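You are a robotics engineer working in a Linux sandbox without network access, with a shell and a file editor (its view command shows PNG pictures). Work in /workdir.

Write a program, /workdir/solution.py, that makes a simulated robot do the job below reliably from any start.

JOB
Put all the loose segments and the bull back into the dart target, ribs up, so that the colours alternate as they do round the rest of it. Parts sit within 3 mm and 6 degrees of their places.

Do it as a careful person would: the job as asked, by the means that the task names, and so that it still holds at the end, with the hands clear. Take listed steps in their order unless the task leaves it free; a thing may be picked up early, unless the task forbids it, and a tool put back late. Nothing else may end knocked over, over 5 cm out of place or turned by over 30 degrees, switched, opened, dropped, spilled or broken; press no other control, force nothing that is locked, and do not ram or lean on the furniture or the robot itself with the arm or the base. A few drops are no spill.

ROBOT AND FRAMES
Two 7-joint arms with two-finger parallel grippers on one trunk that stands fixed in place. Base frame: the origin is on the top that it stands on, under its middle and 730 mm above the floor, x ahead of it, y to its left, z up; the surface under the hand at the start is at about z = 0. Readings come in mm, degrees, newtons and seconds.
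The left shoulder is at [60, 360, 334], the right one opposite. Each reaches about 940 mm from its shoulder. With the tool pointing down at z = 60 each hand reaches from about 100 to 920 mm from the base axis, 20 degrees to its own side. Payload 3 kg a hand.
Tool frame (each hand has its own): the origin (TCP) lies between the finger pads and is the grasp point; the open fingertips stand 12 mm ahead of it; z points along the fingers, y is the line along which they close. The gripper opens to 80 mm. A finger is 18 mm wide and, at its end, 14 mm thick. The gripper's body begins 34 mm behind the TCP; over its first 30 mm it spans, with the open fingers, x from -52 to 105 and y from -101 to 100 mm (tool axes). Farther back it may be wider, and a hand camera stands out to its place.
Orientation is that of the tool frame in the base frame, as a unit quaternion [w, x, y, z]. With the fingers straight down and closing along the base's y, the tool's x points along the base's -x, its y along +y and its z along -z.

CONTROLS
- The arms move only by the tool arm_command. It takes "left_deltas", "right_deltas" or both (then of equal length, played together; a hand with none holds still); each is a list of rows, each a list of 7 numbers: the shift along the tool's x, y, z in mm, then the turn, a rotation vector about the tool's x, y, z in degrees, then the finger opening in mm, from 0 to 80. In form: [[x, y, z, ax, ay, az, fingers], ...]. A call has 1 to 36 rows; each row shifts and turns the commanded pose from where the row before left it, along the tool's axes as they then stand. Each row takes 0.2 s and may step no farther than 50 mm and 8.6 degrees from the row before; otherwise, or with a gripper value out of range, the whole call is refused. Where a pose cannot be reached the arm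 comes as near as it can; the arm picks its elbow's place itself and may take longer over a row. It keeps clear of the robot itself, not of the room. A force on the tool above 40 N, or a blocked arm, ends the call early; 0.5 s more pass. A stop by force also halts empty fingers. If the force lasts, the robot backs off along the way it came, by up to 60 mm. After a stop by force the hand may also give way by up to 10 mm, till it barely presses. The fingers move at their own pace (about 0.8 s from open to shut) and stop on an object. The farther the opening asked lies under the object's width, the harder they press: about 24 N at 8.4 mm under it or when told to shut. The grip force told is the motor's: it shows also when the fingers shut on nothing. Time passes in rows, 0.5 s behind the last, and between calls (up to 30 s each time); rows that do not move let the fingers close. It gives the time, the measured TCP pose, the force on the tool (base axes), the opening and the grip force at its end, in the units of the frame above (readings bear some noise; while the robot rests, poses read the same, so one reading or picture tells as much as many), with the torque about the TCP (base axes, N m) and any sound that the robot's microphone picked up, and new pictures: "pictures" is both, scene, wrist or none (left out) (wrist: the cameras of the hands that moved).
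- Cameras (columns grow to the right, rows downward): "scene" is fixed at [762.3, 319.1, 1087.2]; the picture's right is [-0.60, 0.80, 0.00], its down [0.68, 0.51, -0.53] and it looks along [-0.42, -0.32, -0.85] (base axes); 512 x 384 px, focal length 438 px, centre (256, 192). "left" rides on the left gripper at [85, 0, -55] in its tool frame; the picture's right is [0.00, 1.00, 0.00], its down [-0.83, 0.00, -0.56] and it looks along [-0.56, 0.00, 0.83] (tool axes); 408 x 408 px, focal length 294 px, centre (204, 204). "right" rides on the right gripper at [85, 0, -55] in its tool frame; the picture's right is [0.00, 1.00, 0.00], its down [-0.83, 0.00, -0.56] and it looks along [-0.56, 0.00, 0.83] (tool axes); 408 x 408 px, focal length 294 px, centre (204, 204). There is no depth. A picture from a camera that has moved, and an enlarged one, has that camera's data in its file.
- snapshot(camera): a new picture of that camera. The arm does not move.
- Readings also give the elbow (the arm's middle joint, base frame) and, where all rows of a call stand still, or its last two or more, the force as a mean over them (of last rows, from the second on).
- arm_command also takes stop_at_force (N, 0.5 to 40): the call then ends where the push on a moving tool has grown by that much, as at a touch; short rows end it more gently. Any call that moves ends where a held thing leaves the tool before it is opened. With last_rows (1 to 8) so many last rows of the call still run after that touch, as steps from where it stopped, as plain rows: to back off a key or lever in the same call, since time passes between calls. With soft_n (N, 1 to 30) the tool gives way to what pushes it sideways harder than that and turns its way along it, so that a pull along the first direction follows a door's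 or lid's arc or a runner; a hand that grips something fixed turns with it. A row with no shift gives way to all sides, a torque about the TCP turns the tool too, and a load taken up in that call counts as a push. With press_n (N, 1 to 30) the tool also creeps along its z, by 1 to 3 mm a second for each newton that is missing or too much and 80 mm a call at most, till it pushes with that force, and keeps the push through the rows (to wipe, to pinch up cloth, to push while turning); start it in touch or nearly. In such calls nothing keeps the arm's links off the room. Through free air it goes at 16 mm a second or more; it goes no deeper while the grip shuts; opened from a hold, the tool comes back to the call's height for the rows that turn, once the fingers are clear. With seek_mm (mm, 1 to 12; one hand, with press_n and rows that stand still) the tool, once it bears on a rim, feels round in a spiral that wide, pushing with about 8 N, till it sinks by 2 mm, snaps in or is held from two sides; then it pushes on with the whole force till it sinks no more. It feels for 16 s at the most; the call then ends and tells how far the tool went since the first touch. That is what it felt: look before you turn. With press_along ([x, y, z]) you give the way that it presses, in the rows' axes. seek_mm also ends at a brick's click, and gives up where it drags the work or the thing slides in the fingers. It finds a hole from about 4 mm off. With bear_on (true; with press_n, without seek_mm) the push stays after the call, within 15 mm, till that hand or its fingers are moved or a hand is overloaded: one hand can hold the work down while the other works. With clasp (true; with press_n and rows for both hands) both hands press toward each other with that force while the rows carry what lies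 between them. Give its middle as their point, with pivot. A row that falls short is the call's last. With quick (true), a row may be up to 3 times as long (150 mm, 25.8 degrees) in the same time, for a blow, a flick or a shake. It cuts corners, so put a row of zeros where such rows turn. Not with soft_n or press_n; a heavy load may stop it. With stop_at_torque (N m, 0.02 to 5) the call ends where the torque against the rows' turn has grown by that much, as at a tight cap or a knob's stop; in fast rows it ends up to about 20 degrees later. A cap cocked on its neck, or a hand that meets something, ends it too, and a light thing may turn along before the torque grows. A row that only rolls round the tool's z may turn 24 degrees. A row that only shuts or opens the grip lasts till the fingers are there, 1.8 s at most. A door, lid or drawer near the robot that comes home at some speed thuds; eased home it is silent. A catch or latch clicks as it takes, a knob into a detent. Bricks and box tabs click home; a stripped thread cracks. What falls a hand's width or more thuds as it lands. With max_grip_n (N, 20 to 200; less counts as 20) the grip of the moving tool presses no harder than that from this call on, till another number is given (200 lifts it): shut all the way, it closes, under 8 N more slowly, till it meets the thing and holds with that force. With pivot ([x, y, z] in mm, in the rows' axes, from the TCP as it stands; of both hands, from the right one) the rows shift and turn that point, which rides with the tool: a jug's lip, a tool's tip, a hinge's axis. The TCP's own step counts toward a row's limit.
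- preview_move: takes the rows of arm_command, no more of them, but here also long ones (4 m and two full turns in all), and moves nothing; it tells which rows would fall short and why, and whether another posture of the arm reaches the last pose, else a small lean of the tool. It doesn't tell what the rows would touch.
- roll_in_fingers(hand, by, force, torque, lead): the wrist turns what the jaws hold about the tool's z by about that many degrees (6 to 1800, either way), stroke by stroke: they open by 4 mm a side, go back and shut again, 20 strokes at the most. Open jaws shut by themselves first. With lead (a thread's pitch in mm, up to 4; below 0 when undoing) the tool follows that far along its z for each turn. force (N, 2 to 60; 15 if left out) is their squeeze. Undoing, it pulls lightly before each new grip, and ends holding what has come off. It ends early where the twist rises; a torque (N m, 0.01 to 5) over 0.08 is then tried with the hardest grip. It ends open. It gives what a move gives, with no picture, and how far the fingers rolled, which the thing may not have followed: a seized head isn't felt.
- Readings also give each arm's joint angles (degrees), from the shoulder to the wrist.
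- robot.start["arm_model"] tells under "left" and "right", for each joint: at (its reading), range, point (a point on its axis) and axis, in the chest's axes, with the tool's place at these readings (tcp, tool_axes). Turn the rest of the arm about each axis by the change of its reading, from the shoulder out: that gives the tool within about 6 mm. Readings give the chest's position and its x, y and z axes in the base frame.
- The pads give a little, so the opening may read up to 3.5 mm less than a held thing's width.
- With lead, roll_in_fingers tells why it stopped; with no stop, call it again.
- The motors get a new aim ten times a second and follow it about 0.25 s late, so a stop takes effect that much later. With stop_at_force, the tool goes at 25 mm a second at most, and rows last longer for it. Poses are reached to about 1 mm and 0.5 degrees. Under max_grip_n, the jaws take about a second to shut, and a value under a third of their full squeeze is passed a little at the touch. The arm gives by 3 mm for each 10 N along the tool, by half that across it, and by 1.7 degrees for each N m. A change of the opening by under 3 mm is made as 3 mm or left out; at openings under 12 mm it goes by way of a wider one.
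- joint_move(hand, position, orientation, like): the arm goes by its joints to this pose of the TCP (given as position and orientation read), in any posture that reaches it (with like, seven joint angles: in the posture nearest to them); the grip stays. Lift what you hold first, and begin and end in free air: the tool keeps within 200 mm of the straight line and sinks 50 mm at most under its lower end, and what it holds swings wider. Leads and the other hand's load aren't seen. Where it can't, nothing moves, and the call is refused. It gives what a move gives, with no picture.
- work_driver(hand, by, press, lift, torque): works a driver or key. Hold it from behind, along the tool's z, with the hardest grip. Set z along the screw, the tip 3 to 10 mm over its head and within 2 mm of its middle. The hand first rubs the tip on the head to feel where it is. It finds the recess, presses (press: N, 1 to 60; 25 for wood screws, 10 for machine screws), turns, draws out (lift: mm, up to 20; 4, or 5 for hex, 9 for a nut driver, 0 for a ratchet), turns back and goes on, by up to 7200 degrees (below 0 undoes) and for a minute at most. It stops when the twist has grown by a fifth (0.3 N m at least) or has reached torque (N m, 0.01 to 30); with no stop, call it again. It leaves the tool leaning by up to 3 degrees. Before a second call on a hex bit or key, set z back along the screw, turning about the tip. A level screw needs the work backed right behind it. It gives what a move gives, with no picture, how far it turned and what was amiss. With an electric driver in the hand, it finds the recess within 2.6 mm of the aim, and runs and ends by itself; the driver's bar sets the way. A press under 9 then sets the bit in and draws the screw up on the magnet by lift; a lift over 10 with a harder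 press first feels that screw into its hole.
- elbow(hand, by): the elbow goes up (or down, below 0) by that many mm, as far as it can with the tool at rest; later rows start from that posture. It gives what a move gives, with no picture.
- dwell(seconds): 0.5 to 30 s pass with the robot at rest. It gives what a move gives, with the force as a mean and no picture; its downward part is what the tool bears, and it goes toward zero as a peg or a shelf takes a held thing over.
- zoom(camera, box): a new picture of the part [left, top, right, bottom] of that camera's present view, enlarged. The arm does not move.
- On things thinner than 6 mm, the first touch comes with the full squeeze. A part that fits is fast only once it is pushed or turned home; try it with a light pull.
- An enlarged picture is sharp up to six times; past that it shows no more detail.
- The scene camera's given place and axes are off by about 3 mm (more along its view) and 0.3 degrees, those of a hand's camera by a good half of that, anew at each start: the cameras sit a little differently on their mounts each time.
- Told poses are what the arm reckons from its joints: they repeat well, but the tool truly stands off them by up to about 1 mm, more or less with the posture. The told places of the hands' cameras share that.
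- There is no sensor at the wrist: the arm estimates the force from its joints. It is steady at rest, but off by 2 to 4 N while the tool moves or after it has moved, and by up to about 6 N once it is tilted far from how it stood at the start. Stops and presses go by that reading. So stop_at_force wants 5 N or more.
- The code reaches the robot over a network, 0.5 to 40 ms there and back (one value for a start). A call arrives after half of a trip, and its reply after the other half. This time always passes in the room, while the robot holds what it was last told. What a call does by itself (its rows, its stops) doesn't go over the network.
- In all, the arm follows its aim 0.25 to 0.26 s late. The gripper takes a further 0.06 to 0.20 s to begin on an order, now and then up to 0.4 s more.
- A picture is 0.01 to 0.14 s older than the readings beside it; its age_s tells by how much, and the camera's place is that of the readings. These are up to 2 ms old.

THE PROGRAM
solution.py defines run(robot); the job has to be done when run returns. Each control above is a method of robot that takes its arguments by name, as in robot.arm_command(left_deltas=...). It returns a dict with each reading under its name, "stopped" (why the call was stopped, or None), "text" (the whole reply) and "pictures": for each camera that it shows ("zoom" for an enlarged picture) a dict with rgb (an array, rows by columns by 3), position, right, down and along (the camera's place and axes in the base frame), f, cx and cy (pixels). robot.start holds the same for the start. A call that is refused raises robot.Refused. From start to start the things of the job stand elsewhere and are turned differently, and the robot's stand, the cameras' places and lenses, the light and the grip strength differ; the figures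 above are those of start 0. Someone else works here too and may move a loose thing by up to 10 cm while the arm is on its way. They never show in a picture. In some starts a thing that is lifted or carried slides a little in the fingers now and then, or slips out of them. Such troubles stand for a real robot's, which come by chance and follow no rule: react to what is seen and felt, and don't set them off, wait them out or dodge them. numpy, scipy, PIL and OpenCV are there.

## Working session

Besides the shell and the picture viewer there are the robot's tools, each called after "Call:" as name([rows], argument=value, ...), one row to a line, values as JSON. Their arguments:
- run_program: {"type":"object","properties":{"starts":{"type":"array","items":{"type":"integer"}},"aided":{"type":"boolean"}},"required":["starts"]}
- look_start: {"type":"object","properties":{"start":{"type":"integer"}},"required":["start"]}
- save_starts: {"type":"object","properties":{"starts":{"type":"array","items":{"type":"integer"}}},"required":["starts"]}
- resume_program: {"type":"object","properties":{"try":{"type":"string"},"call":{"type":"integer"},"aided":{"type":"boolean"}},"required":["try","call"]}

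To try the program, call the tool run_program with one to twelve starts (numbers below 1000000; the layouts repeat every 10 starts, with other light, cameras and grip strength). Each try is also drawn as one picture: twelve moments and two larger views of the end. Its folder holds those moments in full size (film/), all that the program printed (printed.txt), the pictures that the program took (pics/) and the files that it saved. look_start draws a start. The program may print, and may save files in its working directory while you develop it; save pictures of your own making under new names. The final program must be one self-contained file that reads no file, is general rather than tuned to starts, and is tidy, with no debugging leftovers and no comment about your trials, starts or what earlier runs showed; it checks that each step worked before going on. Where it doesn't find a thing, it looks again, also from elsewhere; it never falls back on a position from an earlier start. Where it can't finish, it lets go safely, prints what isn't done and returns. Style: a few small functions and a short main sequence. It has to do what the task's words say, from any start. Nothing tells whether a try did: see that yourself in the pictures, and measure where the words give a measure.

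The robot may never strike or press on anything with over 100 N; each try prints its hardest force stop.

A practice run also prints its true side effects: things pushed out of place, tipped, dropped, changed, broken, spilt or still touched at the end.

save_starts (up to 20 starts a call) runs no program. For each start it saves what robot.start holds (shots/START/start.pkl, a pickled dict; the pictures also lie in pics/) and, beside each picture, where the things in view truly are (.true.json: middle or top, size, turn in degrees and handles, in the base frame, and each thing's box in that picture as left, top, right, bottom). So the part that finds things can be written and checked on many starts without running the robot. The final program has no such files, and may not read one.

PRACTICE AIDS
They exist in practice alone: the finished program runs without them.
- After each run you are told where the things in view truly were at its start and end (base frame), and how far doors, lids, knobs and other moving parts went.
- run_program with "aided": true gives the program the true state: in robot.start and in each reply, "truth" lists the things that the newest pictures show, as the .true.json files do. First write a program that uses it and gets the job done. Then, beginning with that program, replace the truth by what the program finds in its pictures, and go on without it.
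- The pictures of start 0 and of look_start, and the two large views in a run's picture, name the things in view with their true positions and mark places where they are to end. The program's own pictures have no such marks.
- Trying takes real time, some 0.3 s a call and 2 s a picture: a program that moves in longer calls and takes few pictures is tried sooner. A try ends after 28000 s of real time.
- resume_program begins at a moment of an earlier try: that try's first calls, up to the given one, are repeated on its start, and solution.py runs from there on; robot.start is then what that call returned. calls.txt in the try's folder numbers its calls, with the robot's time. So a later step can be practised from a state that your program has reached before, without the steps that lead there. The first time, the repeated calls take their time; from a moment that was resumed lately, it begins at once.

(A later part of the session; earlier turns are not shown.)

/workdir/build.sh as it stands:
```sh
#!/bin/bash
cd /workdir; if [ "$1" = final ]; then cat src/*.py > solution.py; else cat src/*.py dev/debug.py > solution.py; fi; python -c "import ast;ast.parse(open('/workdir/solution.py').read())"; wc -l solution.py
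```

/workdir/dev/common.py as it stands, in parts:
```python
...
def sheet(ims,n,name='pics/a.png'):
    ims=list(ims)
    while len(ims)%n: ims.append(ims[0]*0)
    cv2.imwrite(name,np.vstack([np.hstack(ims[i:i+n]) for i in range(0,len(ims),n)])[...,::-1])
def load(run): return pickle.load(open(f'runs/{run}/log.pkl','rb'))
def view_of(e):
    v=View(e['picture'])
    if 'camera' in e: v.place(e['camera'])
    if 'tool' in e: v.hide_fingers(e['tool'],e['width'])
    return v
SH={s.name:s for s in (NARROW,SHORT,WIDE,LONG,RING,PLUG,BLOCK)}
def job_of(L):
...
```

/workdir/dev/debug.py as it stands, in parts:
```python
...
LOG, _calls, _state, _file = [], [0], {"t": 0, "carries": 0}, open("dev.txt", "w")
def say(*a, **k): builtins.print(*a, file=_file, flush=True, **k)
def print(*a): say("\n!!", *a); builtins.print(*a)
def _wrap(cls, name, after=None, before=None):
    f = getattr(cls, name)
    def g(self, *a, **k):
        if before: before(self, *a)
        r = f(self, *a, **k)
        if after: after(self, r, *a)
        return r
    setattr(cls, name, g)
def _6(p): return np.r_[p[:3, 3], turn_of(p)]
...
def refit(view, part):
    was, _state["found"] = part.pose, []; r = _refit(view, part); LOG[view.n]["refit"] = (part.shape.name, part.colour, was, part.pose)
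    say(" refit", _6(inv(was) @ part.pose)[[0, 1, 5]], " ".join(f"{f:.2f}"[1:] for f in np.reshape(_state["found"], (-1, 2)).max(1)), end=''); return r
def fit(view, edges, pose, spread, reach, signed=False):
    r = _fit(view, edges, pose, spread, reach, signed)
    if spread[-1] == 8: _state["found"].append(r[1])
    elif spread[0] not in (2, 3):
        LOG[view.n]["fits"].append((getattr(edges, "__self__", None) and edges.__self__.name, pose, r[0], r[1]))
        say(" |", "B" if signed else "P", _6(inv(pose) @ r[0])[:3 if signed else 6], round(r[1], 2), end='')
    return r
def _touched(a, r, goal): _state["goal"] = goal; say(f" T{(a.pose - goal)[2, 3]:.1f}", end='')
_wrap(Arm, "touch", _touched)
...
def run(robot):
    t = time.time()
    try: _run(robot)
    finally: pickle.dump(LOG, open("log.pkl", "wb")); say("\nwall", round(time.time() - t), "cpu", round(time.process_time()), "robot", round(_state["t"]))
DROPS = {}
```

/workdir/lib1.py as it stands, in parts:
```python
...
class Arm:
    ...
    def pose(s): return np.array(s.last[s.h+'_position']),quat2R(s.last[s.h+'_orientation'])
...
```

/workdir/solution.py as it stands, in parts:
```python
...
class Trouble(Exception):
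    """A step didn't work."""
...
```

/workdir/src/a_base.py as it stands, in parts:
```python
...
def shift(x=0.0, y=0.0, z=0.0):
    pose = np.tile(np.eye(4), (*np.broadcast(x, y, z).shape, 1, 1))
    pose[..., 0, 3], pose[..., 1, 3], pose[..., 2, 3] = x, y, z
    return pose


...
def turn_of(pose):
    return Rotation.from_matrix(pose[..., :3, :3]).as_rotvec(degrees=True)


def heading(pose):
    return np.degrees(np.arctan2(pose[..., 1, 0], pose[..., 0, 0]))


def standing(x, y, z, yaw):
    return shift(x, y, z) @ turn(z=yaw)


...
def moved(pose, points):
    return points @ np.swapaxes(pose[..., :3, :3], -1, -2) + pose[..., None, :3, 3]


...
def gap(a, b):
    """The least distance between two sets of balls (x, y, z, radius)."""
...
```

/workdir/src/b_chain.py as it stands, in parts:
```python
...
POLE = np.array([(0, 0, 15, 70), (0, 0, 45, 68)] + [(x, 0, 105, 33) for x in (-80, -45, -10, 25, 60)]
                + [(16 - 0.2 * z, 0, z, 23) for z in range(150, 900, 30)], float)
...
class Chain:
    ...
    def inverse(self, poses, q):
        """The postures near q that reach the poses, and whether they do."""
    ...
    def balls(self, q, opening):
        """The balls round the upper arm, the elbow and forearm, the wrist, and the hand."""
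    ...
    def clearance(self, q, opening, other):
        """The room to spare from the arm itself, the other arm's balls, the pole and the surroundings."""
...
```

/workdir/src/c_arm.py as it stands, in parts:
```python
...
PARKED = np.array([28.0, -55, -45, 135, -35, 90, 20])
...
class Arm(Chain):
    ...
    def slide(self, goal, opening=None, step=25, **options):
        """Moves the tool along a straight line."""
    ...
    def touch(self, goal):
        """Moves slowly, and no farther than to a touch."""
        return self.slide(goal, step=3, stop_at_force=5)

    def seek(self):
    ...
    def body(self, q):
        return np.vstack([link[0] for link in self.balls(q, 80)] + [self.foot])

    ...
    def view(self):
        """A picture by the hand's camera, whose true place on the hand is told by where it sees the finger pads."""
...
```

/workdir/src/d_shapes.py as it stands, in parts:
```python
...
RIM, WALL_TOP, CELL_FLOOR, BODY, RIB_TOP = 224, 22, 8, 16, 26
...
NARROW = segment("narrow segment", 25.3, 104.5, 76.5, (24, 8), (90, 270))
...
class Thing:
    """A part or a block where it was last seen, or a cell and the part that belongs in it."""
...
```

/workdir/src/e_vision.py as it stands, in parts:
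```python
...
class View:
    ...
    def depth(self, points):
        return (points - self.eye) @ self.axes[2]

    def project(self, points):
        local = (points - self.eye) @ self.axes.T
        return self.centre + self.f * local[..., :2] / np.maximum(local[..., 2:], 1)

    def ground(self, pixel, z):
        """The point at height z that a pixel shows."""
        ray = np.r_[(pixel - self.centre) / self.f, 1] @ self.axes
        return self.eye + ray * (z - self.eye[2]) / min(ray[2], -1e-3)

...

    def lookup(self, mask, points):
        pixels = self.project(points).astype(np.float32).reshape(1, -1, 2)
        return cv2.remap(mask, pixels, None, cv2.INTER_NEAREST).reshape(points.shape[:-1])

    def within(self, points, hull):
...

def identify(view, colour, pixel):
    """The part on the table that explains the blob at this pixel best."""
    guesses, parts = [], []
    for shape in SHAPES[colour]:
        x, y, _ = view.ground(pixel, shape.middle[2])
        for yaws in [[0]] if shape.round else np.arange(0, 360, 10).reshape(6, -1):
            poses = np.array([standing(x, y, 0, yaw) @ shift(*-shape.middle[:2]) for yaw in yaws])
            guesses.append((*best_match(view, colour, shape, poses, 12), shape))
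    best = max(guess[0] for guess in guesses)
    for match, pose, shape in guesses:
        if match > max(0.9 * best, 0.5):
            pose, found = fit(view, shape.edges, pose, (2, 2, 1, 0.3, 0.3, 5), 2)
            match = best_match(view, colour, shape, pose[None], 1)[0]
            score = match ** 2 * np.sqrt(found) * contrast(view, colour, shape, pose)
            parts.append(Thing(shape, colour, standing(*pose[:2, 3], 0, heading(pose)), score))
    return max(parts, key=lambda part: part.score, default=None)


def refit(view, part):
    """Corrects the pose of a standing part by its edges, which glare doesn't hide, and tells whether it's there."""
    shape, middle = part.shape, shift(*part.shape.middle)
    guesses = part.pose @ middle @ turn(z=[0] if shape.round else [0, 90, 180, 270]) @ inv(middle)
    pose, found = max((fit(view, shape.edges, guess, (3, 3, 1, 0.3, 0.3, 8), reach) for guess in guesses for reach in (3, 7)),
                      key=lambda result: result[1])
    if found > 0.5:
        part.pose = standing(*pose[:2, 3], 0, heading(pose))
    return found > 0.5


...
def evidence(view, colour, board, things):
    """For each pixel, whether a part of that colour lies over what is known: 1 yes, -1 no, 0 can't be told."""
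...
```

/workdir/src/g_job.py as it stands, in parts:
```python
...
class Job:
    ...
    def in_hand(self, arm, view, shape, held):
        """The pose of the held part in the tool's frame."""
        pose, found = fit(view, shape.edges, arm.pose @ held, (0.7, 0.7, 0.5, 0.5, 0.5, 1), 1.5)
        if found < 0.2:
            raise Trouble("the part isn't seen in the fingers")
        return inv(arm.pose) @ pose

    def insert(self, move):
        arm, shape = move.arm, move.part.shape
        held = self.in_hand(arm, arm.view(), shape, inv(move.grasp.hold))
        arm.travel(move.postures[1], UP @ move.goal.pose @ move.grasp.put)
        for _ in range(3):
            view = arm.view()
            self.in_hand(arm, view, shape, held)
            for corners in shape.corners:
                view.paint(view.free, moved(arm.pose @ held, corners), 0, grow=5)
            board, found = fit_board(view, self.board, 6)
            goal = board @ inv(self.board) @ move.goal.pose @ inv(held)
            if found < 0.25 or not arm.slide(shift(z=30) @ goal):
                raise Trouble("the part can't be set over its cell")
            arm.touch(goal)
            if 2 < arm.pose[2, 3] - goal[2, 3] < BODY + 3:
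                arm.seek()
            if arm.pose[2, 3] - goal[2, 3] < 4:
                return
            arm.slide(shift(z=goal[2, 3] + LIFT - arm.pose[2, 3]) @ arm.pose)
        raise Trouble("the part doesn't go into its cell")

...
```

View /workdir/pics/a.png

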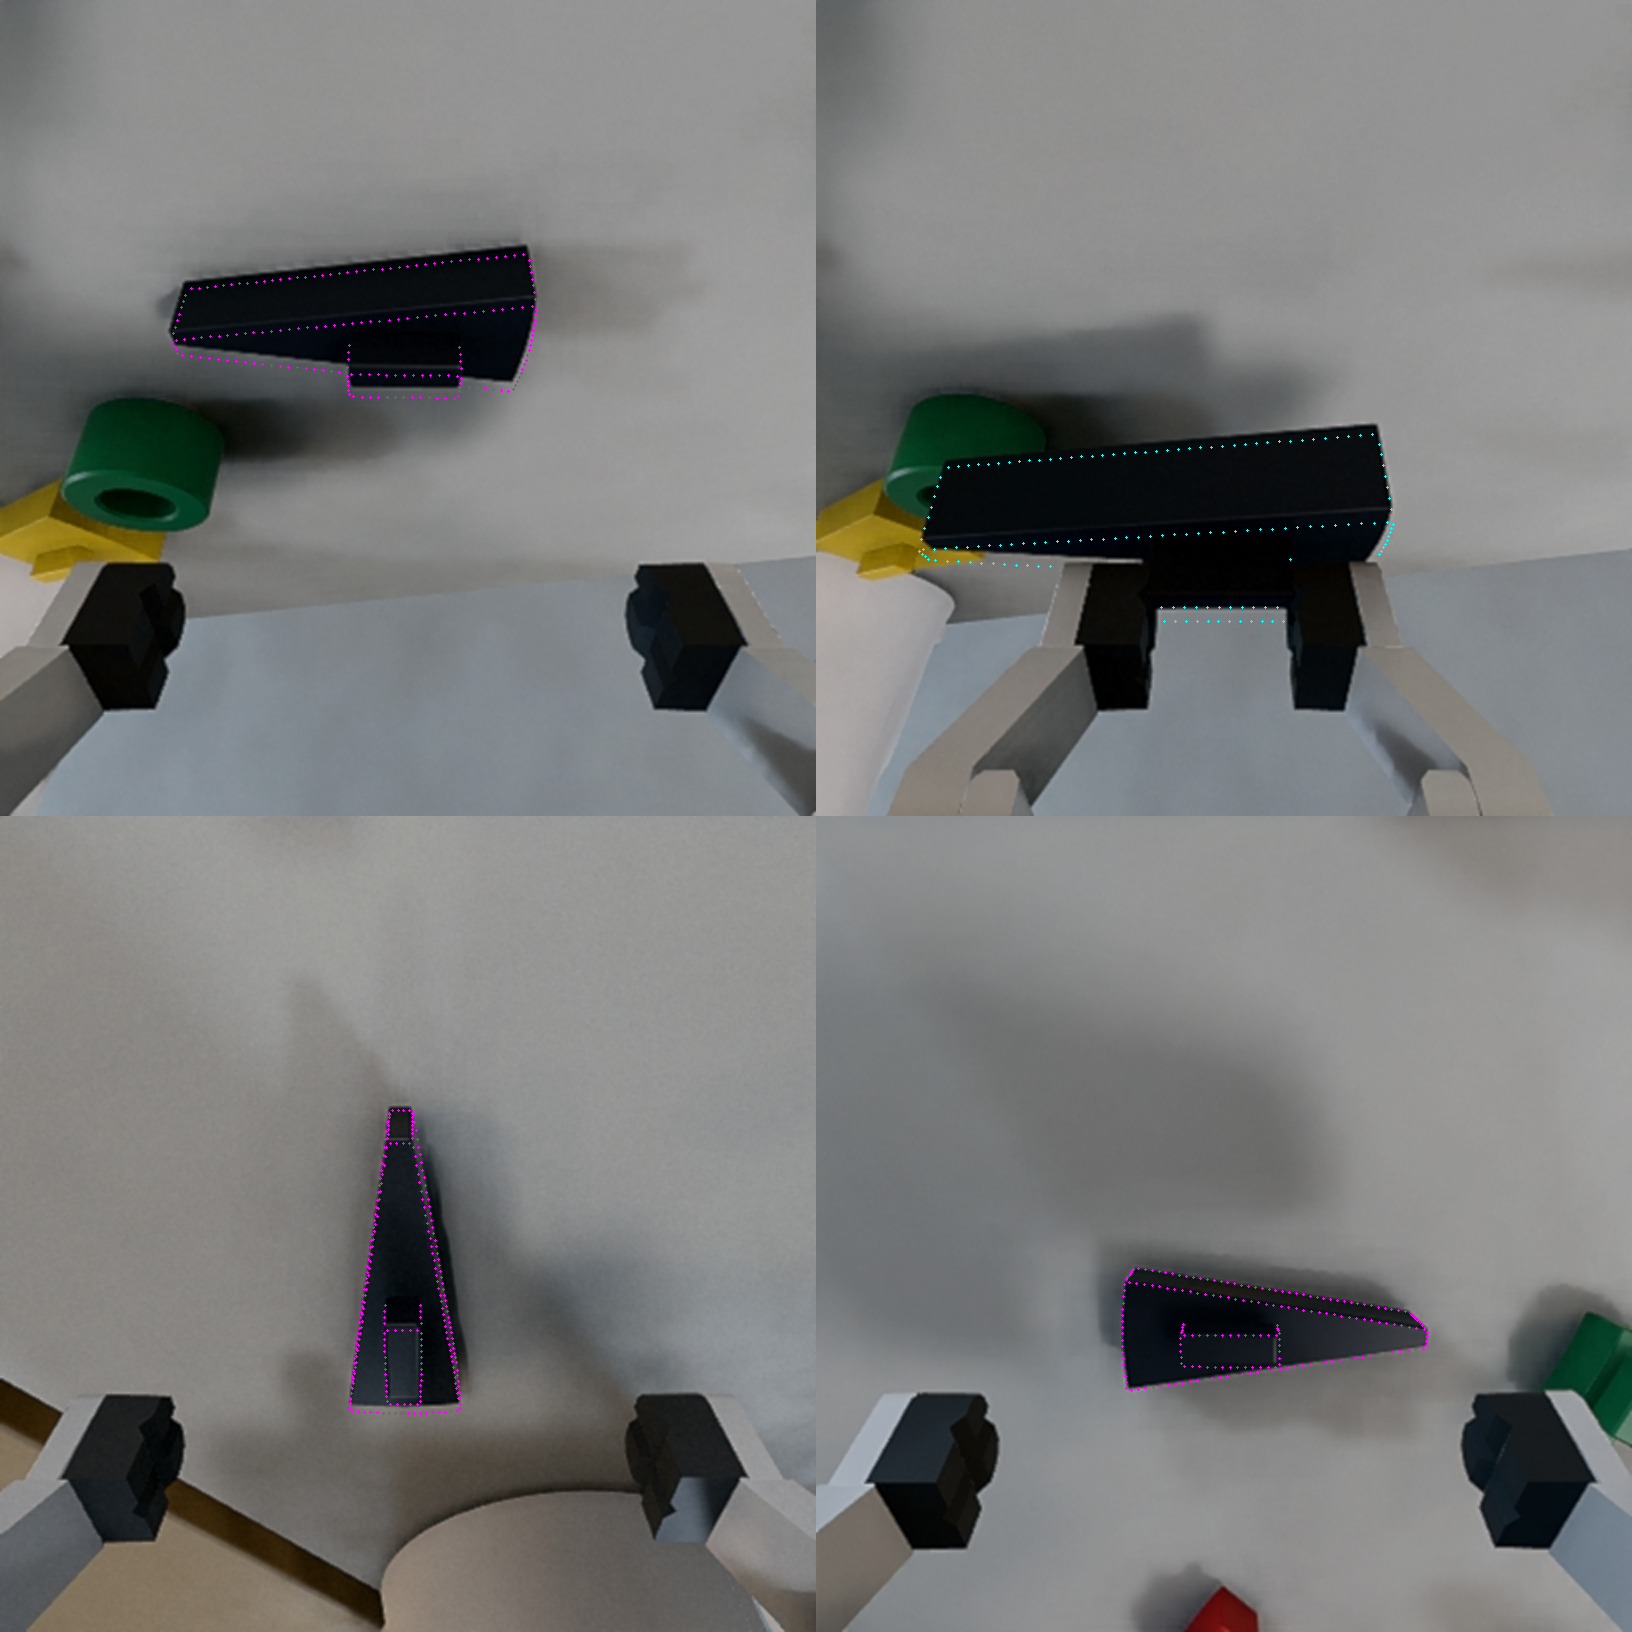

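```bash
cd /workdir && sed -n '200,208p' runs/019_start29/calls.txt | cut -c1-420; cat > dev/t.py <<'EOF'
exec(open('dev/common.py').read())
L=load('019_start29'); e=L[30]; j=job_of(9); a=j.arms[0]
print(e['q'],e['tool'])
for dz in (0,-10,-18,-30,-48):
    q=a.inverse((shift(z=dz)@e['tool'])[None],e['q'][None])[0]
    up,fo,wr,ha=a.balls(q,36); print(dz,q[0],a.clearance(q,36,j.arms[1].body(PARKED)),[float(gap(x,POLE)[0].round()) for x in (up,fo,wr,ha)],[float(gap(x,a.foot)[0].round()) for x in (fo,wr,ha)])
EOF
python dev/t.py
```

```text
200 314.2 s joint_move
201 316.5 s joint_move
202 318.1 s joint_move
203 318.2 s snapshot
204 320.4 s arm_command
205 322.6 s arm_command
206 323.5 s arm_command
207 324.4 s arm_command
208 325.8 s joint_move
[ 53.8   2.6  -1.6 159.9  -4.7  43.4  -3.5] [[ -0.45   0.86  -0.22 236.6 ]
 [  0.78   0.5    0.38 142.7 ]
 [  0.44  -0.    -0.9   80.  ]
 [  0.     0.     0.     1.  ]]
0 [ 53.81   2.53  -1.58 159.92  -4.56  43.39  -3.56] [81.55] [241.0, 174.0, 156.0, 91.0] [138.0, 181.0, 147.0]
-10 [ 53.79   4.63  -1.6  159.7   -4.67  41.49  -3.43] [79.97] [241.0, 173.0, 151.0, 89.0] [138.0, 180.0, 146.0]
-18 [ 53.78   6.34  -1.62 159.49  -4.76  40.    -3.32] [79.16] [241.0, 171.0, 145.0, 88.0] [138.0, 180.0, 145.0]
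-30 [ 53.77   8.93  -1.64 159.1   -4.9   37.81  -3.15] [78.75] [241.0, 170.0, 136.0, 88.0] [138.0, 180.0, 144.0]
-48 [ 53.77  12.85  -1.69 158.36  -5.12  34.62  -2.89] [78.76] [241.0, 168.0, 123.0, 88.0] [138.0, 181.0, 144.0]
```

```bash
cd /workdir && python - <<'EOF'
def sub(p,a,b):
    s=open(p).read(); assert s.count(a)==1,(p,a,s.count(a)); open(p,'w').write(s.replace(a,b))
sub('src/e_vision.py','''    def lookup(self, mask, points):
        pixels = self.project(points).astype(np.float32).reshape(1, -1, 2)
        return cv2.remap(mask, pixels, None, cv2.INTER_NEAREST).reshape(points.shape[:-1])
''','''    def lookup(self, image, points):
        """What an image holds where the points show; 0 outside it."""
        pixels = np.clip(self.project(points) + 1.5, 0, np.add(image.shape[::-1], 1)).astype(int)
        return np.pad(image, 1)[pixels[..., 1], pixels[..., 0]]
''')
sub('src/e_vision.py','''def identify(view, colour, pixel):''','''def grounded(view, shape, pose):
    """The pose on the table in which a part shows at the same place in the picture."""
    middle = view.ground(view.project(moved(pose, shape.middle[None])[0]), shape.middle[2])
    return standing(*middle, heading(pose)) @ shift(*-shape.middle)


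def identify(view, colour, pixel):''')
sub('src/e_vision.py','standing(*pose[:2, 3], 0, heading(pose)), score))','grounded(view, shape, pose), score))')
sub('src/e_vision.py','part.pose = standing(*pose[:2, 3], 0, heading(pose))','part.pose = grounded(view, shape, pose)')
sub('src/c_arm.py','''        """Moves slowly, and no farther than to a touch."""
        return self.slide(goal, step=3, stop_at_force=5)
''','''        """Moves slowly, and no farther than to a touch. The force is noisy, so a stop has to come twice to count."""
        for _ in range(5):
            before = self.pose
            arrived = self.slide(goal, step=3, stop_at_force=5)
            if arrived or norm((self.pose - before)[:3, 3]) < 1.5:
                break
        return arrived
''')
sub('src/g_job.py','''        pose, found = fit(view, shape.edges, arm.pose @ held, (0.7, 0.7, 0.5, 0.5, 0.5, 1), 1.5)
        if found < 0.2:''','''        pose, found = max((fit(view, shape.edges, arm.pose @ held, slack * np.array([1, 1, 1, 1, 1, 2]), 2 * slack)
                           for slack in (0.7, 2, 4)), key=lambda result: result[1])
        if found < 0.3:''')
sub('src/g_job.py','''            self.in_hand(arm, view, shape, held)
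''','''            held = self.in_hand(arm, view, shape, held)
''')
sub('dev/debug.py','''    if spread[-1] == 8: _state["found"].append(r[1])
    elif spread[0] not in (2, 3):''','''    if spread[-1] == 8 and spread[0] == 3: _state["found"].append(r[1])
    elif signed and spread[0] == 5 and reach == 6:''')
sub('dev/debug.py','''def _touched(''','''def _in_hand(j, r, arm, view, shape, held): LOG[view.n]["held"] = (shape.name, held, r); say(" | P", _6(inv(held) @ r), end='')
_wrap(Job, "in_hand", _in_hand)
def _touched(''')
sub('dev/debug.py','''    t = time.time()
''','''    t = time.time(); snap = robot.snapshot
    def snapshot(**k):
        r = snap(**k); TRUTH[len(LOG)] = r.get("truth"); return r
    robot.snapshot = snapshot
''')
sub('dev/debug.py','finally: pickle.dump(LOG,','finally: LOG[0]["truth"] = TRUTH; pickle.dump(LOG,')
sub('dev/debug.py','DROPS = {}','TRUTH, DROPS = {}, {}')
EOF
cat > dev/t.py <<'EOF'
exec(open('dev/common.py').read())
L=load('019_start25'); j=job_of(5)
e=L[16]; v=view_of(e); t=Thing(NARROW,'black',e['refit'][2]); print(refit(v,t),(t.pose-e['refit'][3])[:3,3])
e=L[17]; v=view_of(e); n,p0,p,f=e['fits'][0]
for slack in (.7,2,4):
    r=fit(v,NARROW.edges,p0,slack*np.array([1,1,1,1,1,2]),2*slack); d=inv(p0)@r[0]; print(d[:3,3],turn_of(d),r[1])
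for run in ('018_start27','018_start22','019_start23'):
  out=[]
  for e in load(run):
    for n,p0,p,f in e['fits']:
        if n:
            v=view_of(e); rs=[fit(v,SH[n].edges,p0,slack*np.array([1,1,1,1,1,2]),2*slack) for slack in (.7,2,4)]
            b=max(rs,key=lambda r:r[1]); d=inv(p)@b[0]; out.append(np.r_[abs(d[:3,3]),abs(turn_of(d)),b[1]-f])
  out=np.array(out); print(out.mean(0),out.max(0))
EOF
python dev/t.py
```

```text
True [1.34 2.76 0.  ]
[-0.46  0.48  0.43] [ 0.05  0.48 -1.1 ] 0.18046009692719392
[-0.45  0.44 -1.82] [ 0.93  0.58 -0.99] 0.822108715717986
[-0.44  0.43 -1.85] [ 1.01  0.62 -1.02] 0.8247123974172417
[0.24 0.32 0.54 0.48 0.68 0.47 0.04] [1.52 1.64 3.18 2.61 2.24 2.87 0.16]
[0.13 0.18 0.32 0.34 0.48 0.26 0.03] [0.96 0.92 1.75 1.54 2.15 1.76 0.2 ]
[0.26 0.34 0.53 0.38 0.71 0.38 0.04] [2.34 1.78 3.24 1.73 6.53 4.07 0.14]
```

```bash
cd /workdir && python - <<'EOF'
def sub(p,a,b):
    s=open(p).read(); assert s.count(a)==1,(p,a,s.count(a)); open(p,'w').write(s.replace(a,b))
sub('src/g_job.py','''        pose, found = max((fit(view, shape.edges, arm.pose @ held, slack * np.array([1, 1, 1, 1, 1, 2]), 2 * slack)
                           for slack in (0.7, 2, 4)), key=lambda result: result[1])
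        if found < 0.3:
            raise Trouble("the part isn't seen in the fingers")
        return inv(arm.pose) @ pose
''','''        for slack, enough in ((0.7, 0.55), (2, 0.55), (4, 0.55), (1, 0.3)):
            pose, found = fit(view, shape.edges, arm.pose @ held, slack * np.array([1, 1, 1, 1, 1, 2]), 2 * slack)
            if found > enough:
                return inv(arm.pose) @ pose
        raise Trouble("the part isn't seen in the fingers")
''')
EOF
cat > build.sh <<'EOF'
#!/bin/bash
cd /workdir; if [ "$1" = final ]; then cat src/*.py > solution.py; else cat src/*.py dev/debug.py > solution.py; echo "$1" >> solution.py; fi; python -c "import ast;ast.parse(open('/workdir/solution.py').read())"; wc -l solution.py
EOF
./build.sh "DROPS = {i: (0.4, 1) for i in range(1, 40, 3)}"
```

```text
1364 solution.py
```

Call:
run_program(starts=[20,21], aided=true)

```text
start 20: the program ran to its end; ended at 12041 s after 6274 calls; force stops 1, the hardest at 40 N; side effects: none; picture: runs/020_start20/film.png
truly, at the start (base frame, mm): narrow segment middle [393.0, 292.0, 13.0], turned -33.0 degrees; short ring segment middle [527.0, -621.0, 13.0], turned 63.0 degrees; wide segment middle [138.0, 152.0, 13.0], turned 94.0 degrees; long ring segment middle [309.0, 91.0, 13.0], turned 7.0 degrees; narrow segment middle [373.0, -590.0, 13.0], turned 116.0 degrees; short ring segment middle [145.0, -476.0, 13.0], turned 172.0 degrees; wide segment middle [515.0, -447.0, 13.0], turned -132.0 degrees; long ring segment middle [239.0, -439.0, 13.0], turned -22.0 degrees; narrow segment middle [531.0, 67.0, 13.0], turned 116.0 degrees; short ring segment middle [433.0, 195.0, 13.0], turned -78.0 degrees; wide segment middle [320.0, -684.0, 13.0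], turned -115.0 degrees; long ring segment middle [404.0, -503.0, 13.0], turned 34.0 degrees; narrow segment middle [232.0, 299.0, 13.0], turned -44.0 degrees; short ring segment middle [240.0, 117.0, 13.0], turned 70.0 degrees; wide segment middle [190.0, -670.0, 13.0], turned -159.0 degrees; long ring segment middle [516.0, 135.0, 13.0], turned -174.0 degrees
truly, at the end (base frame, mm): narrow segment middle [336.0, -200.0, 21.0], turned 99.0 degrees; short ring segment middle [298.0, -139.0, 21.0], turned 63.0 degrees; wide segment middle [276.0, -698.0, 13.0], turned 21.0 degrees; long ring segment middle [214.0, -220.0, 21.0], turned 99.0 degrees; narrow segment middle [336.0, -180.0, 21.0], turned 81.0 degrees; short ring segment middle [298.0, -242.0, 21.0], turned 118.0 degrees; wide segment middle [508.0, -439.0, 13.0], turned 137.0 degrees; long ring segment middle [233.0, -275.0, 21.0], turned 117.0 degrees; narrow segment middle [342.0, -161.0, 21.0], turned 63.0 degrees; short ring segment middle [287.0, -208.0, 21.0], turned 98.0 degrees; wide segment middle [265.0, -122.0, 21.0], turned 63.0 degrees; long ring segment middle [234.0, -106.0, 21.0], turned 63.0 degrees; narrow segment middle [342.0, -220.0, 21.0], turned 117.0 degrees; short ring segment middle [287.0, -172.0, 21.0], turned 81.0 degrees; wide segment middle [251.0, -166.0, 21.0], turned 80.0 degrees; long ring segment middle [213.0, -160.0, 21.0], turned 81.0 degrees
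black wide segment at 516, -446: the part slipped out
black wide segment at 495, -444: the fingers don't get down to the part
yellow wide segment at 136, 152: the part slipped out
yellow wide segment at 203, -663: the part slipped out
yellow wide segment at 188, -670: the part slipped out
yellow wide segment at 314, -681: the part slipped out
yellow wide segment at 310, -691: the part slipped out
yellow wide segment at 205, -659: the part slipped out
yellow wide segment at 232, -609: the part slipped out
yellow wide segment at 224, -627: the part slipped out
yellow wide segment at 201, -658: the right arm was stopped on its way
yellow wide segment at 205, -669: the part doesn't get down to the table
yellow wide segment at 194, -672: the part slipped out
yellow wide segment at 184, -639: the part slipped out
yellow narrow segment at 399, 303: the part slipped out
red long ring segment at 516, 135: the part slipped out
green long ring segment at 308, 92: the part slipped out
green long ring segment at 452, 99: the part slipped out
green bull ring at 573, -539: the part slipped out
green short ring segment at 434, 196: the part slipped out
red bull plug at 387, 218: the part slipped out
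not done: yellow wide segment at 249, -214
not done: black wide segment at 263, -259

start 21: the program ran to its end; ended at 27893 s after 12378 calls; force stops 2, the hardest at 46 N; side effects: none; picture: runs/020_start21/film.png
truly, at the start (base frame, mm): narrow segment middle [339.0, 291.0, 13.0], turned -95.0 degrees; short ring segment middle [496.0, -575.0, 13.0], turned -92.0 degrees; wide segment middle [22.0, 111.0, 13.0], turned -169.0 degrees; long ring segment middle [288.0, 126.0, 13.0], turned -20.0 degrees; narrow segment middle [278.0, -505.0, 13.0], turned 83.0 degrees; short ring segment middle [257.0, -449.0, 13.0], turned 178.0 degrees; wide segment middle [433.0, -430.0, 13.0], turned -103.0 degrees; long ring segment middle [94.0, -483.0, 13.0], turned -32.0 degrees; narrow segment middle [375.0, 144.0, 13.0], turned -85.0 degrees; short ring segment middle [202.0, 250.0, 13.0], turned -101.0 degrees; wide segment middle [317.0, -578.0, 13.0], turned -70.0 degrees; long ring segment middle [329.0, -434.0, 13.0], turned -54.0 degrees; narrow segment middle [57.0, 197.0, 13.0], turned -69.0 degrees; short ring segment middle [172.0, 184.0, 13.0], turned 46.0 degrees; wide segment middle [113.0, -563.0, 13.0], turned 76.0 degrees; long ring segment middle [465.0, 200.0, 13.0], turned -38.0 degrees
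truly, at the end (base frame, mm): narrow segment middle [292.0, -111.0, 21.0], turned 63.0 degrees; short ring segment middle [237.0, -157.0, 21.0], turned 99.0 degrees; wide segment middle [449.0, 202.0, 13.0], turned -24.0 degrees; long ring segment middle [184.0, -55.0, 21.0], turned 63.0 degrees; narrow segment middle [292.0, -169.0, 21.0], turned 117.0 degrees; short ring segment middle [248.0, -192.0, 21.0], turned 116.0 degrees; wide segment middle [456.0, -423.0, 13.0], turned -45.0 degrees; long ring segment middle [94.0, -483.0, 13.0], turned -32.0 degrees; narrow segment middle [287.0, -150.0, 21.0], turned 99.0 degrees; short ring segment middle [248.0, -88.0, 21.0], turned 61.0 degrees; wide segment middle [216.0, -71.0, 21.0], turned 63.0 degrees; long ring segment middle [166.0, -170.0, 21.0], turned 100.0 degrees; narrow segment middle [276.0, -33.0, 35.0], turned -150.0 degrees; short ring segment middle [237.0, -122.0, 21.0], turned 81.0 degrees; wide segment middle [201.0, -116.0, 21.0], turned 81.0 degrees; long ring segment middle [163.0, -111.0, 21.0], turned 81.0 degrees
black wide segment at 434, -430: the part slipped out
black wide segment at 212, -127: the fingers don't get down to the part
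black wide segment at 208, -122: the fingers don't get down to the part
black wide segment at 422, -447: the fingers don't get down to the part
black wide segment at 419, -455: the fingers don't get down to the part
yellow narrow segment at 351, 288: the part slipped out
black narrow segment at 70, 200: the part slipped out
black narrow segment at 275, -27: the fingers don't hold the part
black narrow segment at 278, -36: the fingers don't hold the part
black narrow segment at 277, -35: the fingers don't hold the part
black narrow segment at 284, -34: the fingers don't get down to the part
black narrow segment at 279, -36: the fingers don't get down to the part
black narrow segment at 278, -35: the fingers don't hold the part
black narrow segment at 280, -37: the fingers don't hold the part
black narrow segment at 274, -25: the fingers don't hold the part
black narrow segment at 274, -25: the fingers don't hold the part
black narrow segment at 280, -33: the fingers don't hold the part
black narrow segment at 282, -34: the fingers don't hold the part
green long ring segment at 288, 126: the part slipped out
green short ring segment at 496, -574: the part slipped out
green short ring segment at 203, 250: the part slipped out
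red bull plug at 251, 258: the part slipped out
yellow wide segment at 376, 142: the part slipped out
yellow wide segment at 254, -134: the fingers don't get down to the part
yellow wide segment at 440, 210: the part wasn't lifted
not done: black narrow segment at 273, -129
not done: yellow wide segment at 198, -164
not done: black wide segment at 213, -209
not done: red long ring segment at 180, -225
```

```bash
cd /workdir; ls -la runs/020_start2*/log.pkl; df -h . | tail -1; wc runs/020_start20/dev.txt; tail -n 1 runs/020_start2*/dev.txt; head -n 60 runs/020_start20/dev.txt | cut -c1-230
```

```text
-rw-r--r-- 1 agent agent  525038901 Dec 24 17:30 runs/020_start20/log.pkl
-rw-r--r-- 1 agent agent 1074863856 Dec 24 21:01 runs/020_start21/log.pkl
/dev/vda        252G  5.6G   76G   7% /
  752 11302 58206 runs/020_start20/dev.txt
==> runs/020_start20/dev.txt <==
wall 7013 cpu 3057 robot 12042

==> runs/020_start21/dev.txt <==
wall 19696 cpu 10761 robot 27893
board [ 398.5 -189.9    0.     0.     0.     9. ] 18
survey 10 views 18 parts 4 blocks []

[v10 t51 c38] black wide segment at 515, -447 r y90 l26>26 w24/36 c4.3 -> [ 248.9 -166.1]  refit [1.1 1.5 1.1] .93 .36 .30 .33 T0.3 w23.2 | P [-0.  -1.1 -1.4  0.6  0.1  0.2]
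  INJECTED DROP at [ 312.9 -192.2   84.6] c 52

!! black wide segment at 516, -446: the part slipped out

  search black wide segment at 310, -181 c 56 v 12
   locate 5 views 0.87
   inspect [ 310.4 -181.8   22. ] True v 18 [ 307.4 -195.7   16.2] x,z [-5.5  8.1 -2.2] [ 2.  -1.2 -9.7]
[v18 t94 c73] black wide segment at 304, -194 r y180 l-23>64 w40/52 c36.4 -> [ 515.9 -445.8] RELAY T-0.0 T0.4 w40.4 T5.2
  search black wide segment at 516, -446 c 92 v 18
   locate 5 views 0.93
   inspect [ 508.7 -454.    22. ] True v 24 [ 513.7 -454.7   21.9] x,z [ -0.4   0.3 -10. ] [ 4.8 -8.8 -0.4]
[v24 t168 c106] black wide segment at 507, -443 r y330 l57>-33 w45/57 c11.0 -> [ 515.9 -445.8] RELAY T1.9 T0.1 w44.5 T1.3
  search black wide segment at 516, -446 c 125 v 24
   locate 5 views 0.89
   inspect [ 511.7 -447.4   22. ] True v 30 [ 513.4 -448.7   -4.6] x,z [-8.7  4.9 -0.9] [ 1.4  0.6 -9.9]
[v30 t246 c139] black wide segment at 511, -449 r y180 l-33>64 w40/52 c33.5 -> [ 513.4 -448.7] RELAY T0.1 T-0.2 w42.0 T3.7
  search black wide segment at 513, -449 c 157 v 30
   locate 5 views 0.93
   inspect [ 506.7 -449.8   22. ] True v 36 [ 512.3 -450.6   22.3] x,z [ -0.4   0.2 -10. ] [ 4.8 -8.8 -0.4]
[v36 t316 c171] black wide segment at 506, -439 r y330 l57>-33 w44/56 c10.6 -> [ 515.9 -445.8] RELAY T0.2 T0.4 w44.5 T1.5
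  search black wide segment at 516, -446 c 188 v 36
   locate 5 views 0.89
   inspect [ 513.2 -446.6   22. ] True v 42 [ 514.6 -447.2   -4.8] x,z [-8.7  4.8 -0.7] [ 1.2  0.8 -9.9]
[v42 t396 c202] black wide segment at 512, -448 r y180 l-33>64 w43/55 c35.2 -> [ 514.6 -447.2] RELAY T0.7 T0.5 w46.4 T1.4
  search black wide segment at 515, -447 c 217 v 42
   locate 5 views 0.93
   inspect [ 504.5 -446.4   22. ] True v 48 [ 513.6 -448.3   19.8] x,z [-1.4  0.2 -9.9] [ 8.1 -5.7 -1.2]
[v48 t461 c231] black wide segment at 503, -441 r y330 l64>-33 w41/53 c11.2 -> [ 515.9 -445.8] RELAY T0.1 T-0.2 w42.1 T3.5
  search black wide segment at 516, -446 c 249 v 48
   locate 5 views 0.88
   inspect [ 515.2 -448.9   22. ] True v 54 [ 516.8 -449.1   -5. ] x,z [-9.   4.3  1. ] [ 0.1  2.6 -9.6]
[v54 t540 c263] black wide segment at 516, -452 r y270 l-23>64 w54/66 c33.6 -> [ 516.8 -449.1] RELAY T-0.0 T0.8 w51.9 T1.2
  search black wide segment at 517, -449 c 282 v 54
   locate 5 views 0.96
   inspect [ 514.  -450.1   22. ] True v 60 [ 519.8 -452.1   18.1] x,z [-5.9 -7.8  2. ] [ 7.8 -6.2 -0.8]
[v60 t612 c296] black wide segment at 509, -445 r y270 l50>-33 w57/69 c12.1 -> [ 515.9 -445.8] RELAY T0.5 T-0.0 w55.8 T0.0
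  search black wide segment at 516, -446 c 311 v 60
   locate 5 views 0.89
   inspect [ 509.3 -444.9   22. ] True v 66 [ 508.  -447.8   -6.1] x,z [ 4.5  8.9 -0.9] [ 0.6 -1.3 -9.9]
[v66 t687 c325] black wide segment at 507, -446 r y255 l0>64 w57/69 c38.5 -> [ 515.9 -445.8] RELAY T0.9 T0.3 w52.8 T0.4
  search black wide segment at 516, -446 c 338 v 66
   locate 5 views 0.82
   inspect [ 507.6 -445.4   22. ] True v 72 [ 510.2 -444.7   -2.1] x,z [-9.1 -3.8 -1.9] [ 1.4  1.3 -9.8]
[v72 t753 c352] black wide segment at 508, -447 r y180 l-33>64 w44/56 c30.1 -> [ 510.2 -444.7] RELAY T0.3 T-0.0 w46.4 T1.5
  search black wide segment at 510, -445 c 370 v 72
   locate 5 views 0.72
   inspect [ 496.2 -444.5   22. ] True v 78 [ 498.3 -440.1    6.3] x,z [-9.6 -0.8 -2.8] [ 2.4  3.1 -9.2]
[v78 t823 c384] black wide segment at 495, -444 r y180 l-33>64 w47/59 c28.5 -> [ 515.9 -445.8] RELAY T5.6
!! black wide segment at 495, -444: the fingers don't get down to the part

  search black wide segment at 495, -444 c 390 v 78
   locate 5 views 0.73
   inspect [ 496.9 -444.1   22. ] True v 84 [ 498.  -440.8    6.8] x,z [-9.5 -1.  -2.9] [ 2.5  3.  -9.2]
[v84 t879 c404] black wide segment at 494, -445 r y0 l50>-41 w43/55 c31.2 -> [ 515.9 -445.8] RELAY T0.1 T0.4 w36.4 T0.2
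  search black wide segment at 516, -446 c 423 v 84
   locate 5 views 0.89
```

```bash
cd /workdir && cat > dev/t.py <<'EOF'
exec(open('dev/common.py').read())
out=[]
for run in ('020_start20','020_start21'):
    L=load(run); T=L[0]['truth']; print(len(L),len(T))
    if run.endswith('20'): print(json.dumps(T[13])[:900])
    for i,e in enumerate(L):
        if 'inspect' in e and 'views' in e['inspect']:
            I=e['inspect']; tr={}
            for n in I['views']:
                for t in (T[n] or {}).get('things',[]) if isinstance(T[n],dict) else (T[n] or []):
                    tr[json.dumps(t.get('centre'))]=t
            out.append(dict(I,run=run,i=i,board=L[0]['board'],entries=[{k:L[n][k] for k in ('picture','camera','tool','width')} for n in I['views']],truth=list(tr.values())))
print(len(out)); pickle.dump(out,open('dev/inspects_all.pkl','wb'))
EOF
python dev/t.py
```

```text
1039 1039
[{"name": "narrow segment", "centre": [393.0, 292.0, 13.0], "size": [30.0, 79.0, 26.0], "yaw": -33.0, "tilt": 0, "foot_top_z": [0.0, 26.0]}, {"name": "short ring segment", "centre": [527.0, -621.0, 13.0], "size": [35.0, 16.0, 26.0], "yaw": 63.0, "tilt": 0, "foot_top_z": [0.0, 26.0]}, {"name": "wide segment", "centre": [138.0, 152.0, 13.0], "size": [53.0, 53.0, 26.0], "yaw": 94.0, "tilt": 0, "foot_top_z": [0.0, 26.0]}, {"name": "long ring segment", "centre": [309.0, 91.0, 13.0], "size": [58.0, 17.0, 26.0], "yaw": 7.0, "tilt": 0, "foot_top_z": [0.0, 26.0]}, {"name": "narrow segment", "centre": [373.0, -590.0, 13.0], "size": [30.0, 79.0, 26.0], "yaw": 116.0, "tilt": 0, "foot_top_z": [0.0, 26.0]}, {"name": "short ring segment", "centre": [145.0, -476.0, 13.0], "size": [35.0, 16.0, 26.0], "yaw": 172.0, "tilt": 0, "foot_top_z": [0.0, 26.0]}, {"name": "wide segment", "centre": [313.0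, -193.0, 3
2128 2128
502
```

```bash
cd /workdir && cat > dev/t.py <<'EOF'
exec(open('dev/common.py').read())
A=pickle.load(open('dev/inspects_all.pkl','rb')); keep=[]; seen={}
for I in A:
    sh=SH[I['shape']]; c=[t for t in I['truth'] if t['name']==sh.name]
    g=min(c,key=lambda t:norm(t['centre'][:2]-I['point'][:2]),default=None); I['g']=g
    m=moved(I['pose'],sh.middle[None])[0]; tilt=np.degrees(np.arccos(I['pose'][2,2]))
    key=(I['run'],I['colour'],sh.name,g and (g['tilt']//20,g['centre'][2]//6,tuple(np.round(np.array(g['centre'][:2])/150))),I['score']>.35)
    seen[key]=seen.get(key,0)+1
    if seen[key]<=2:
        keep.append(I)
        if seen[key]==1: print(len(keep)-1,I['run'][-2:],I['i'],I['colour'][0],sh.name[:5],'s%.2f'%I['score'],'tilt %d'%tilt,'err',(m-g['centre']).round().astype(int) if g else None,'| true',g and (np.int32(g['centre']).tolist(),g['tilt'],int(g['foot_top_z'][0])),'B'*int(norm(I['point'][:2]-I['board'][:2,3])<RIM))
print(len(keep),{k[1:3]+k[3][:2]:n for k,n in seen.items() if n>8 and k[3]}); pickle.dump(keep,open('dev/inspects.pkl','wb'))
EOF
python dev/t.py; rm dev/inspects_all.pkl
```

```text
0 20 17 b wide  s0.87 tilt 166 err [ -6  -3 -19] | true ([313, -193, 35], 0, 22) B
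1 20 23 b wide  s0.93 tilt 92 err [-1  0 -5] | true ([515, -455, 27], 90, 0) 
2 20 29 b wide  s0.89 tilt 171 err [ -4  -1 -18] | true ([517, -448, 13], 0, 0) 
5 20 59 b wide  s0.96 tilt 94 err [-2  0 -4] | true ([522, -452, 22], 90, -8) 
6 20 109 y wide  s0.95 tilt 172 err [ -1   1 -12] | true ([257, 24, 13], 0, 0) 
7 20 115 y wide  s0.95 tilt 90 err [ 0 -1  0] | true ([194, -669, 22], 90, -8) 
8 20 121 y wide  s0.97 tilt 174 err [  1  -1 -11] | true ([191, -670, 13], 0, 0) 
10 20 132 y wide  s0.98 tilt 174 err [  0   0 -11] | true ([197, -752, 13], 0, 0) 
12 20 180 y wide  s0.92 tilt 91 err [ 0  1 -1] | true ([317, -686, 22], 90, -8) 
13 20 192 y wide  s0.93 tilt 90 err [ 0  0 -3] | true ([191, -671, 27], 90, 0) 
15 20 216 y wide  s0.95 tilt 91 err [ 0  0 -2] | true ([182, -676, 27], 90, 0) 
16 20 264 y wide  s0.94 tilt 90 err [ 1  0 -2] | true ([320, -684, 27], 90, 0) 
17 20 270 y wide  s0.97 tilt 173 err [  0   0 -12] | true ([323, -683, 13], 0, 0) 
20 20 678 y wide  s0.96 tilt 175 err [  0  -1 -11] | true ([232, -609, 13], 0, 0) 
22 20 690 y wide  s0.96 tilt 89 err [ 0 -1  0] | true ([227, -626, 22], 90, -8) 
23 20 702 y wide  s0.98 tilt 151 err [ 0 -1 -2] | true ([109, -709, 14], 156, -9) 
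24 20 739 y wide  s0.97 tilt 89 err [0 0 0] | true ([203, -676, 22], 90, -8) 
26 20 885 y narro s0.94 tilt 5 err [ 0  1 -1] | true ([450, 97, 13], 0, 0) 
27 20 899 r long  s0.96 tilt 80 err [-1  1  1] | true ([224, -125, 30], 90, 22) B
28 20 905 r long  s0.97 tilt 2 err [ 0  1 -1] | true ([452, 98, 13], 0, 0) 
29 20 919 g long  s0.97 tilt 80 err [0 0 0] | true ([245, -204, 26], 80, 7) B
30 20 925 g long  s0.94 tilt 81 err [-1  0  0] | true ([450, 107, 8], 90, 0) 
31 20 931 g long  s0.95 tilt 2 err [ 0  1 -1] | true ([451, 97, 13], 0, 0) 
33 20 953 g bull  s0.94 tilt 11 err None | true None B
35 20 997 g short s0.79 tilt 170 err [0 1 1] | true ([336, -112, 37], 180, 24) B
36 20 1003 g short s0.94 tilt 86 err [-1  1 -1] | true ([444, 84, 8], 90, 0) 
37 20 1009 g short s0.87 tilt 6 err [-1  0  0] | true ([443, 84, 13], 0, 0) 
38 20 1023 r bull  s0.87 tilt 3 err None | true None B
40 21 17 b wide  s0.71 tilt 32 err [  2 -11 -11] | true ([216, -118, 35], 0, 22) B
42 21 35 b wide  s0.88 tilt 167 err [ -7  -2 -19] | true ([436, -422, 13], 0, 0) 
43 21 41 b wide  s0.78 tilt 106 err [ -9   5 -12] | true ([432, -442, 22], 90, -8) 
44 21 47 b wide  s0.89 tilt 170 err [-11  -7 -20] | true ([433, -438, 13], 180, 0) 
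46 21 59 b wide  s0.97 tilt 157 err [ -6  -8 -15] | true ([431, -446, 14], 156, -9) 
47 21 65 b wide  s0.92 tilt 118 err [-12   4 -22] | true ([429, -454, 27], 90, 0) 
48 21 79 y narro s0.75 tilt 105 err [-9  1 -1] | true ([361, 8, 38], 90, 23) B
49 21 85 y narro s0.16 tilt 106 err [ 12 132   9] | true ([363, -122, 37], 0, 24) 
50 21 91 y narro s0.82 tilt 85 err [-2  5 -7] | true ([363, -122, 37], 0, 24) B
51 21 97 y narro s0.96 tilt 3 err [ 0 -1  0] | true ([372, 163, 13], 0, 0) 
52 21 112 b narro s0.72 tilt 48 err [-6 -7  4] | true ([279, -35, 35], 125, 13) B
54 21 192 g long  s0.96 tilt 78 err [-1  0 -1] | true ([124, 23, 8], 90, 0) 
55 21 198 g long  s0.96 tilt 91 err [ 0  0 -1] | true ([453, 202, 8], 90, 0) 
56 21 204 g long  s0.95 tilt 2 err [ 0  0 -1] | true ([468, 197, 13], 0, 0) 
57 21 218 g short s0.91 tilt 5 err [0 1 0] | true ([279, -94, 47], 0, 34) B
58 21 224 g short s0.92 tilt 3 err [ 0  0 -1] | true ([468, 198, 13], 0, 0) 
59 21 239 g short s0.93 tilt 117 err [-1  0  0] | true ([292, 104, 16], 121, -7) 
61 21 260 r bull  s0.94 tilt 90 err None | true None B
63 21 288 y wide  s0.85 tilt 152 err [ -8  -5 -10] | true ([255, -128, 42], 21, 17) B
65 21 300 y wide  s0.94 tilt 89 err [ 0  0 -1] | true ([472, 181, 27], 90, 0) 
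66 21 306 y wide  s0.95 tilt 174 err [ -1  -1 -11] | true ([472, 182, 13], 0, 0) 
69 21 336 y wide  s0.97 tilt 91 err [ 0  1 -1] | true ([460, 185, 22], 90, -8) 
71 {('yellow', 'wide segment', 4, 3.0): 146, ('yellow', 'wide segment', 0, 2.0): 152, ('yellow', 'wide segment', 4, 4.0): 18, ('black', 'narrow segment', 6, 5.0): 12}
```

```bash
cd /workdir && cat >> dev/common.py <<'EOF'
def case(I):
    views=[view_of(e) for e in I['entries']]
    known=[Thing(SH[n],c,p) for k in ('fixed','filled','things') for n,c,p in I['known'][k]]
    return views,known,SH[I['shape']]
def crop(v,im,point,half=60,size=270,pts=None):
    s=v.f/v.depth(point); c=v.project(point); k=size/(2*half*s)
    M=np.array([[k,0,size/2-k*c[0]],[0,k,size/2-k*c[1]]]); o=cv2.warpAffine(im,M,(size,size),flags=cv2.INTER_CUBIC)
    if pts is not None:
        for u in v.project(pts)@M[:,:2].T+M[:,2]: cv2.circle(o,tuple(np.round(u).astype(int).tolist()),0,(255,0,255),-1)
    return o
def bright(v): return np.uint8(255*np.clip(v.rgb/max(60,np.percentile(v.rgb,95)),0,1)**.6)
EOF
cat > dev/t.py <<'EOF'
exec(open('dev/common.py').read())
A=pickle.load(open('dev/inspects.pkl','rb')); ims=[]
for k in (0,40,52):
    I=A[k]; views,known,sh=case(I); p=np.array(I['g']['centre'])
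    ims+=[crop(v,bright(v),p,size=300) for v in views]
    ims+=[crop(v,np.uint8(np.dstack([127+127*evidence(v,I['colour'],I['board'],known)]*3)),p,size=300) for v in views]
sheet(ims,5)
EOF
python dev/t.py
```

```text
(no output)
```

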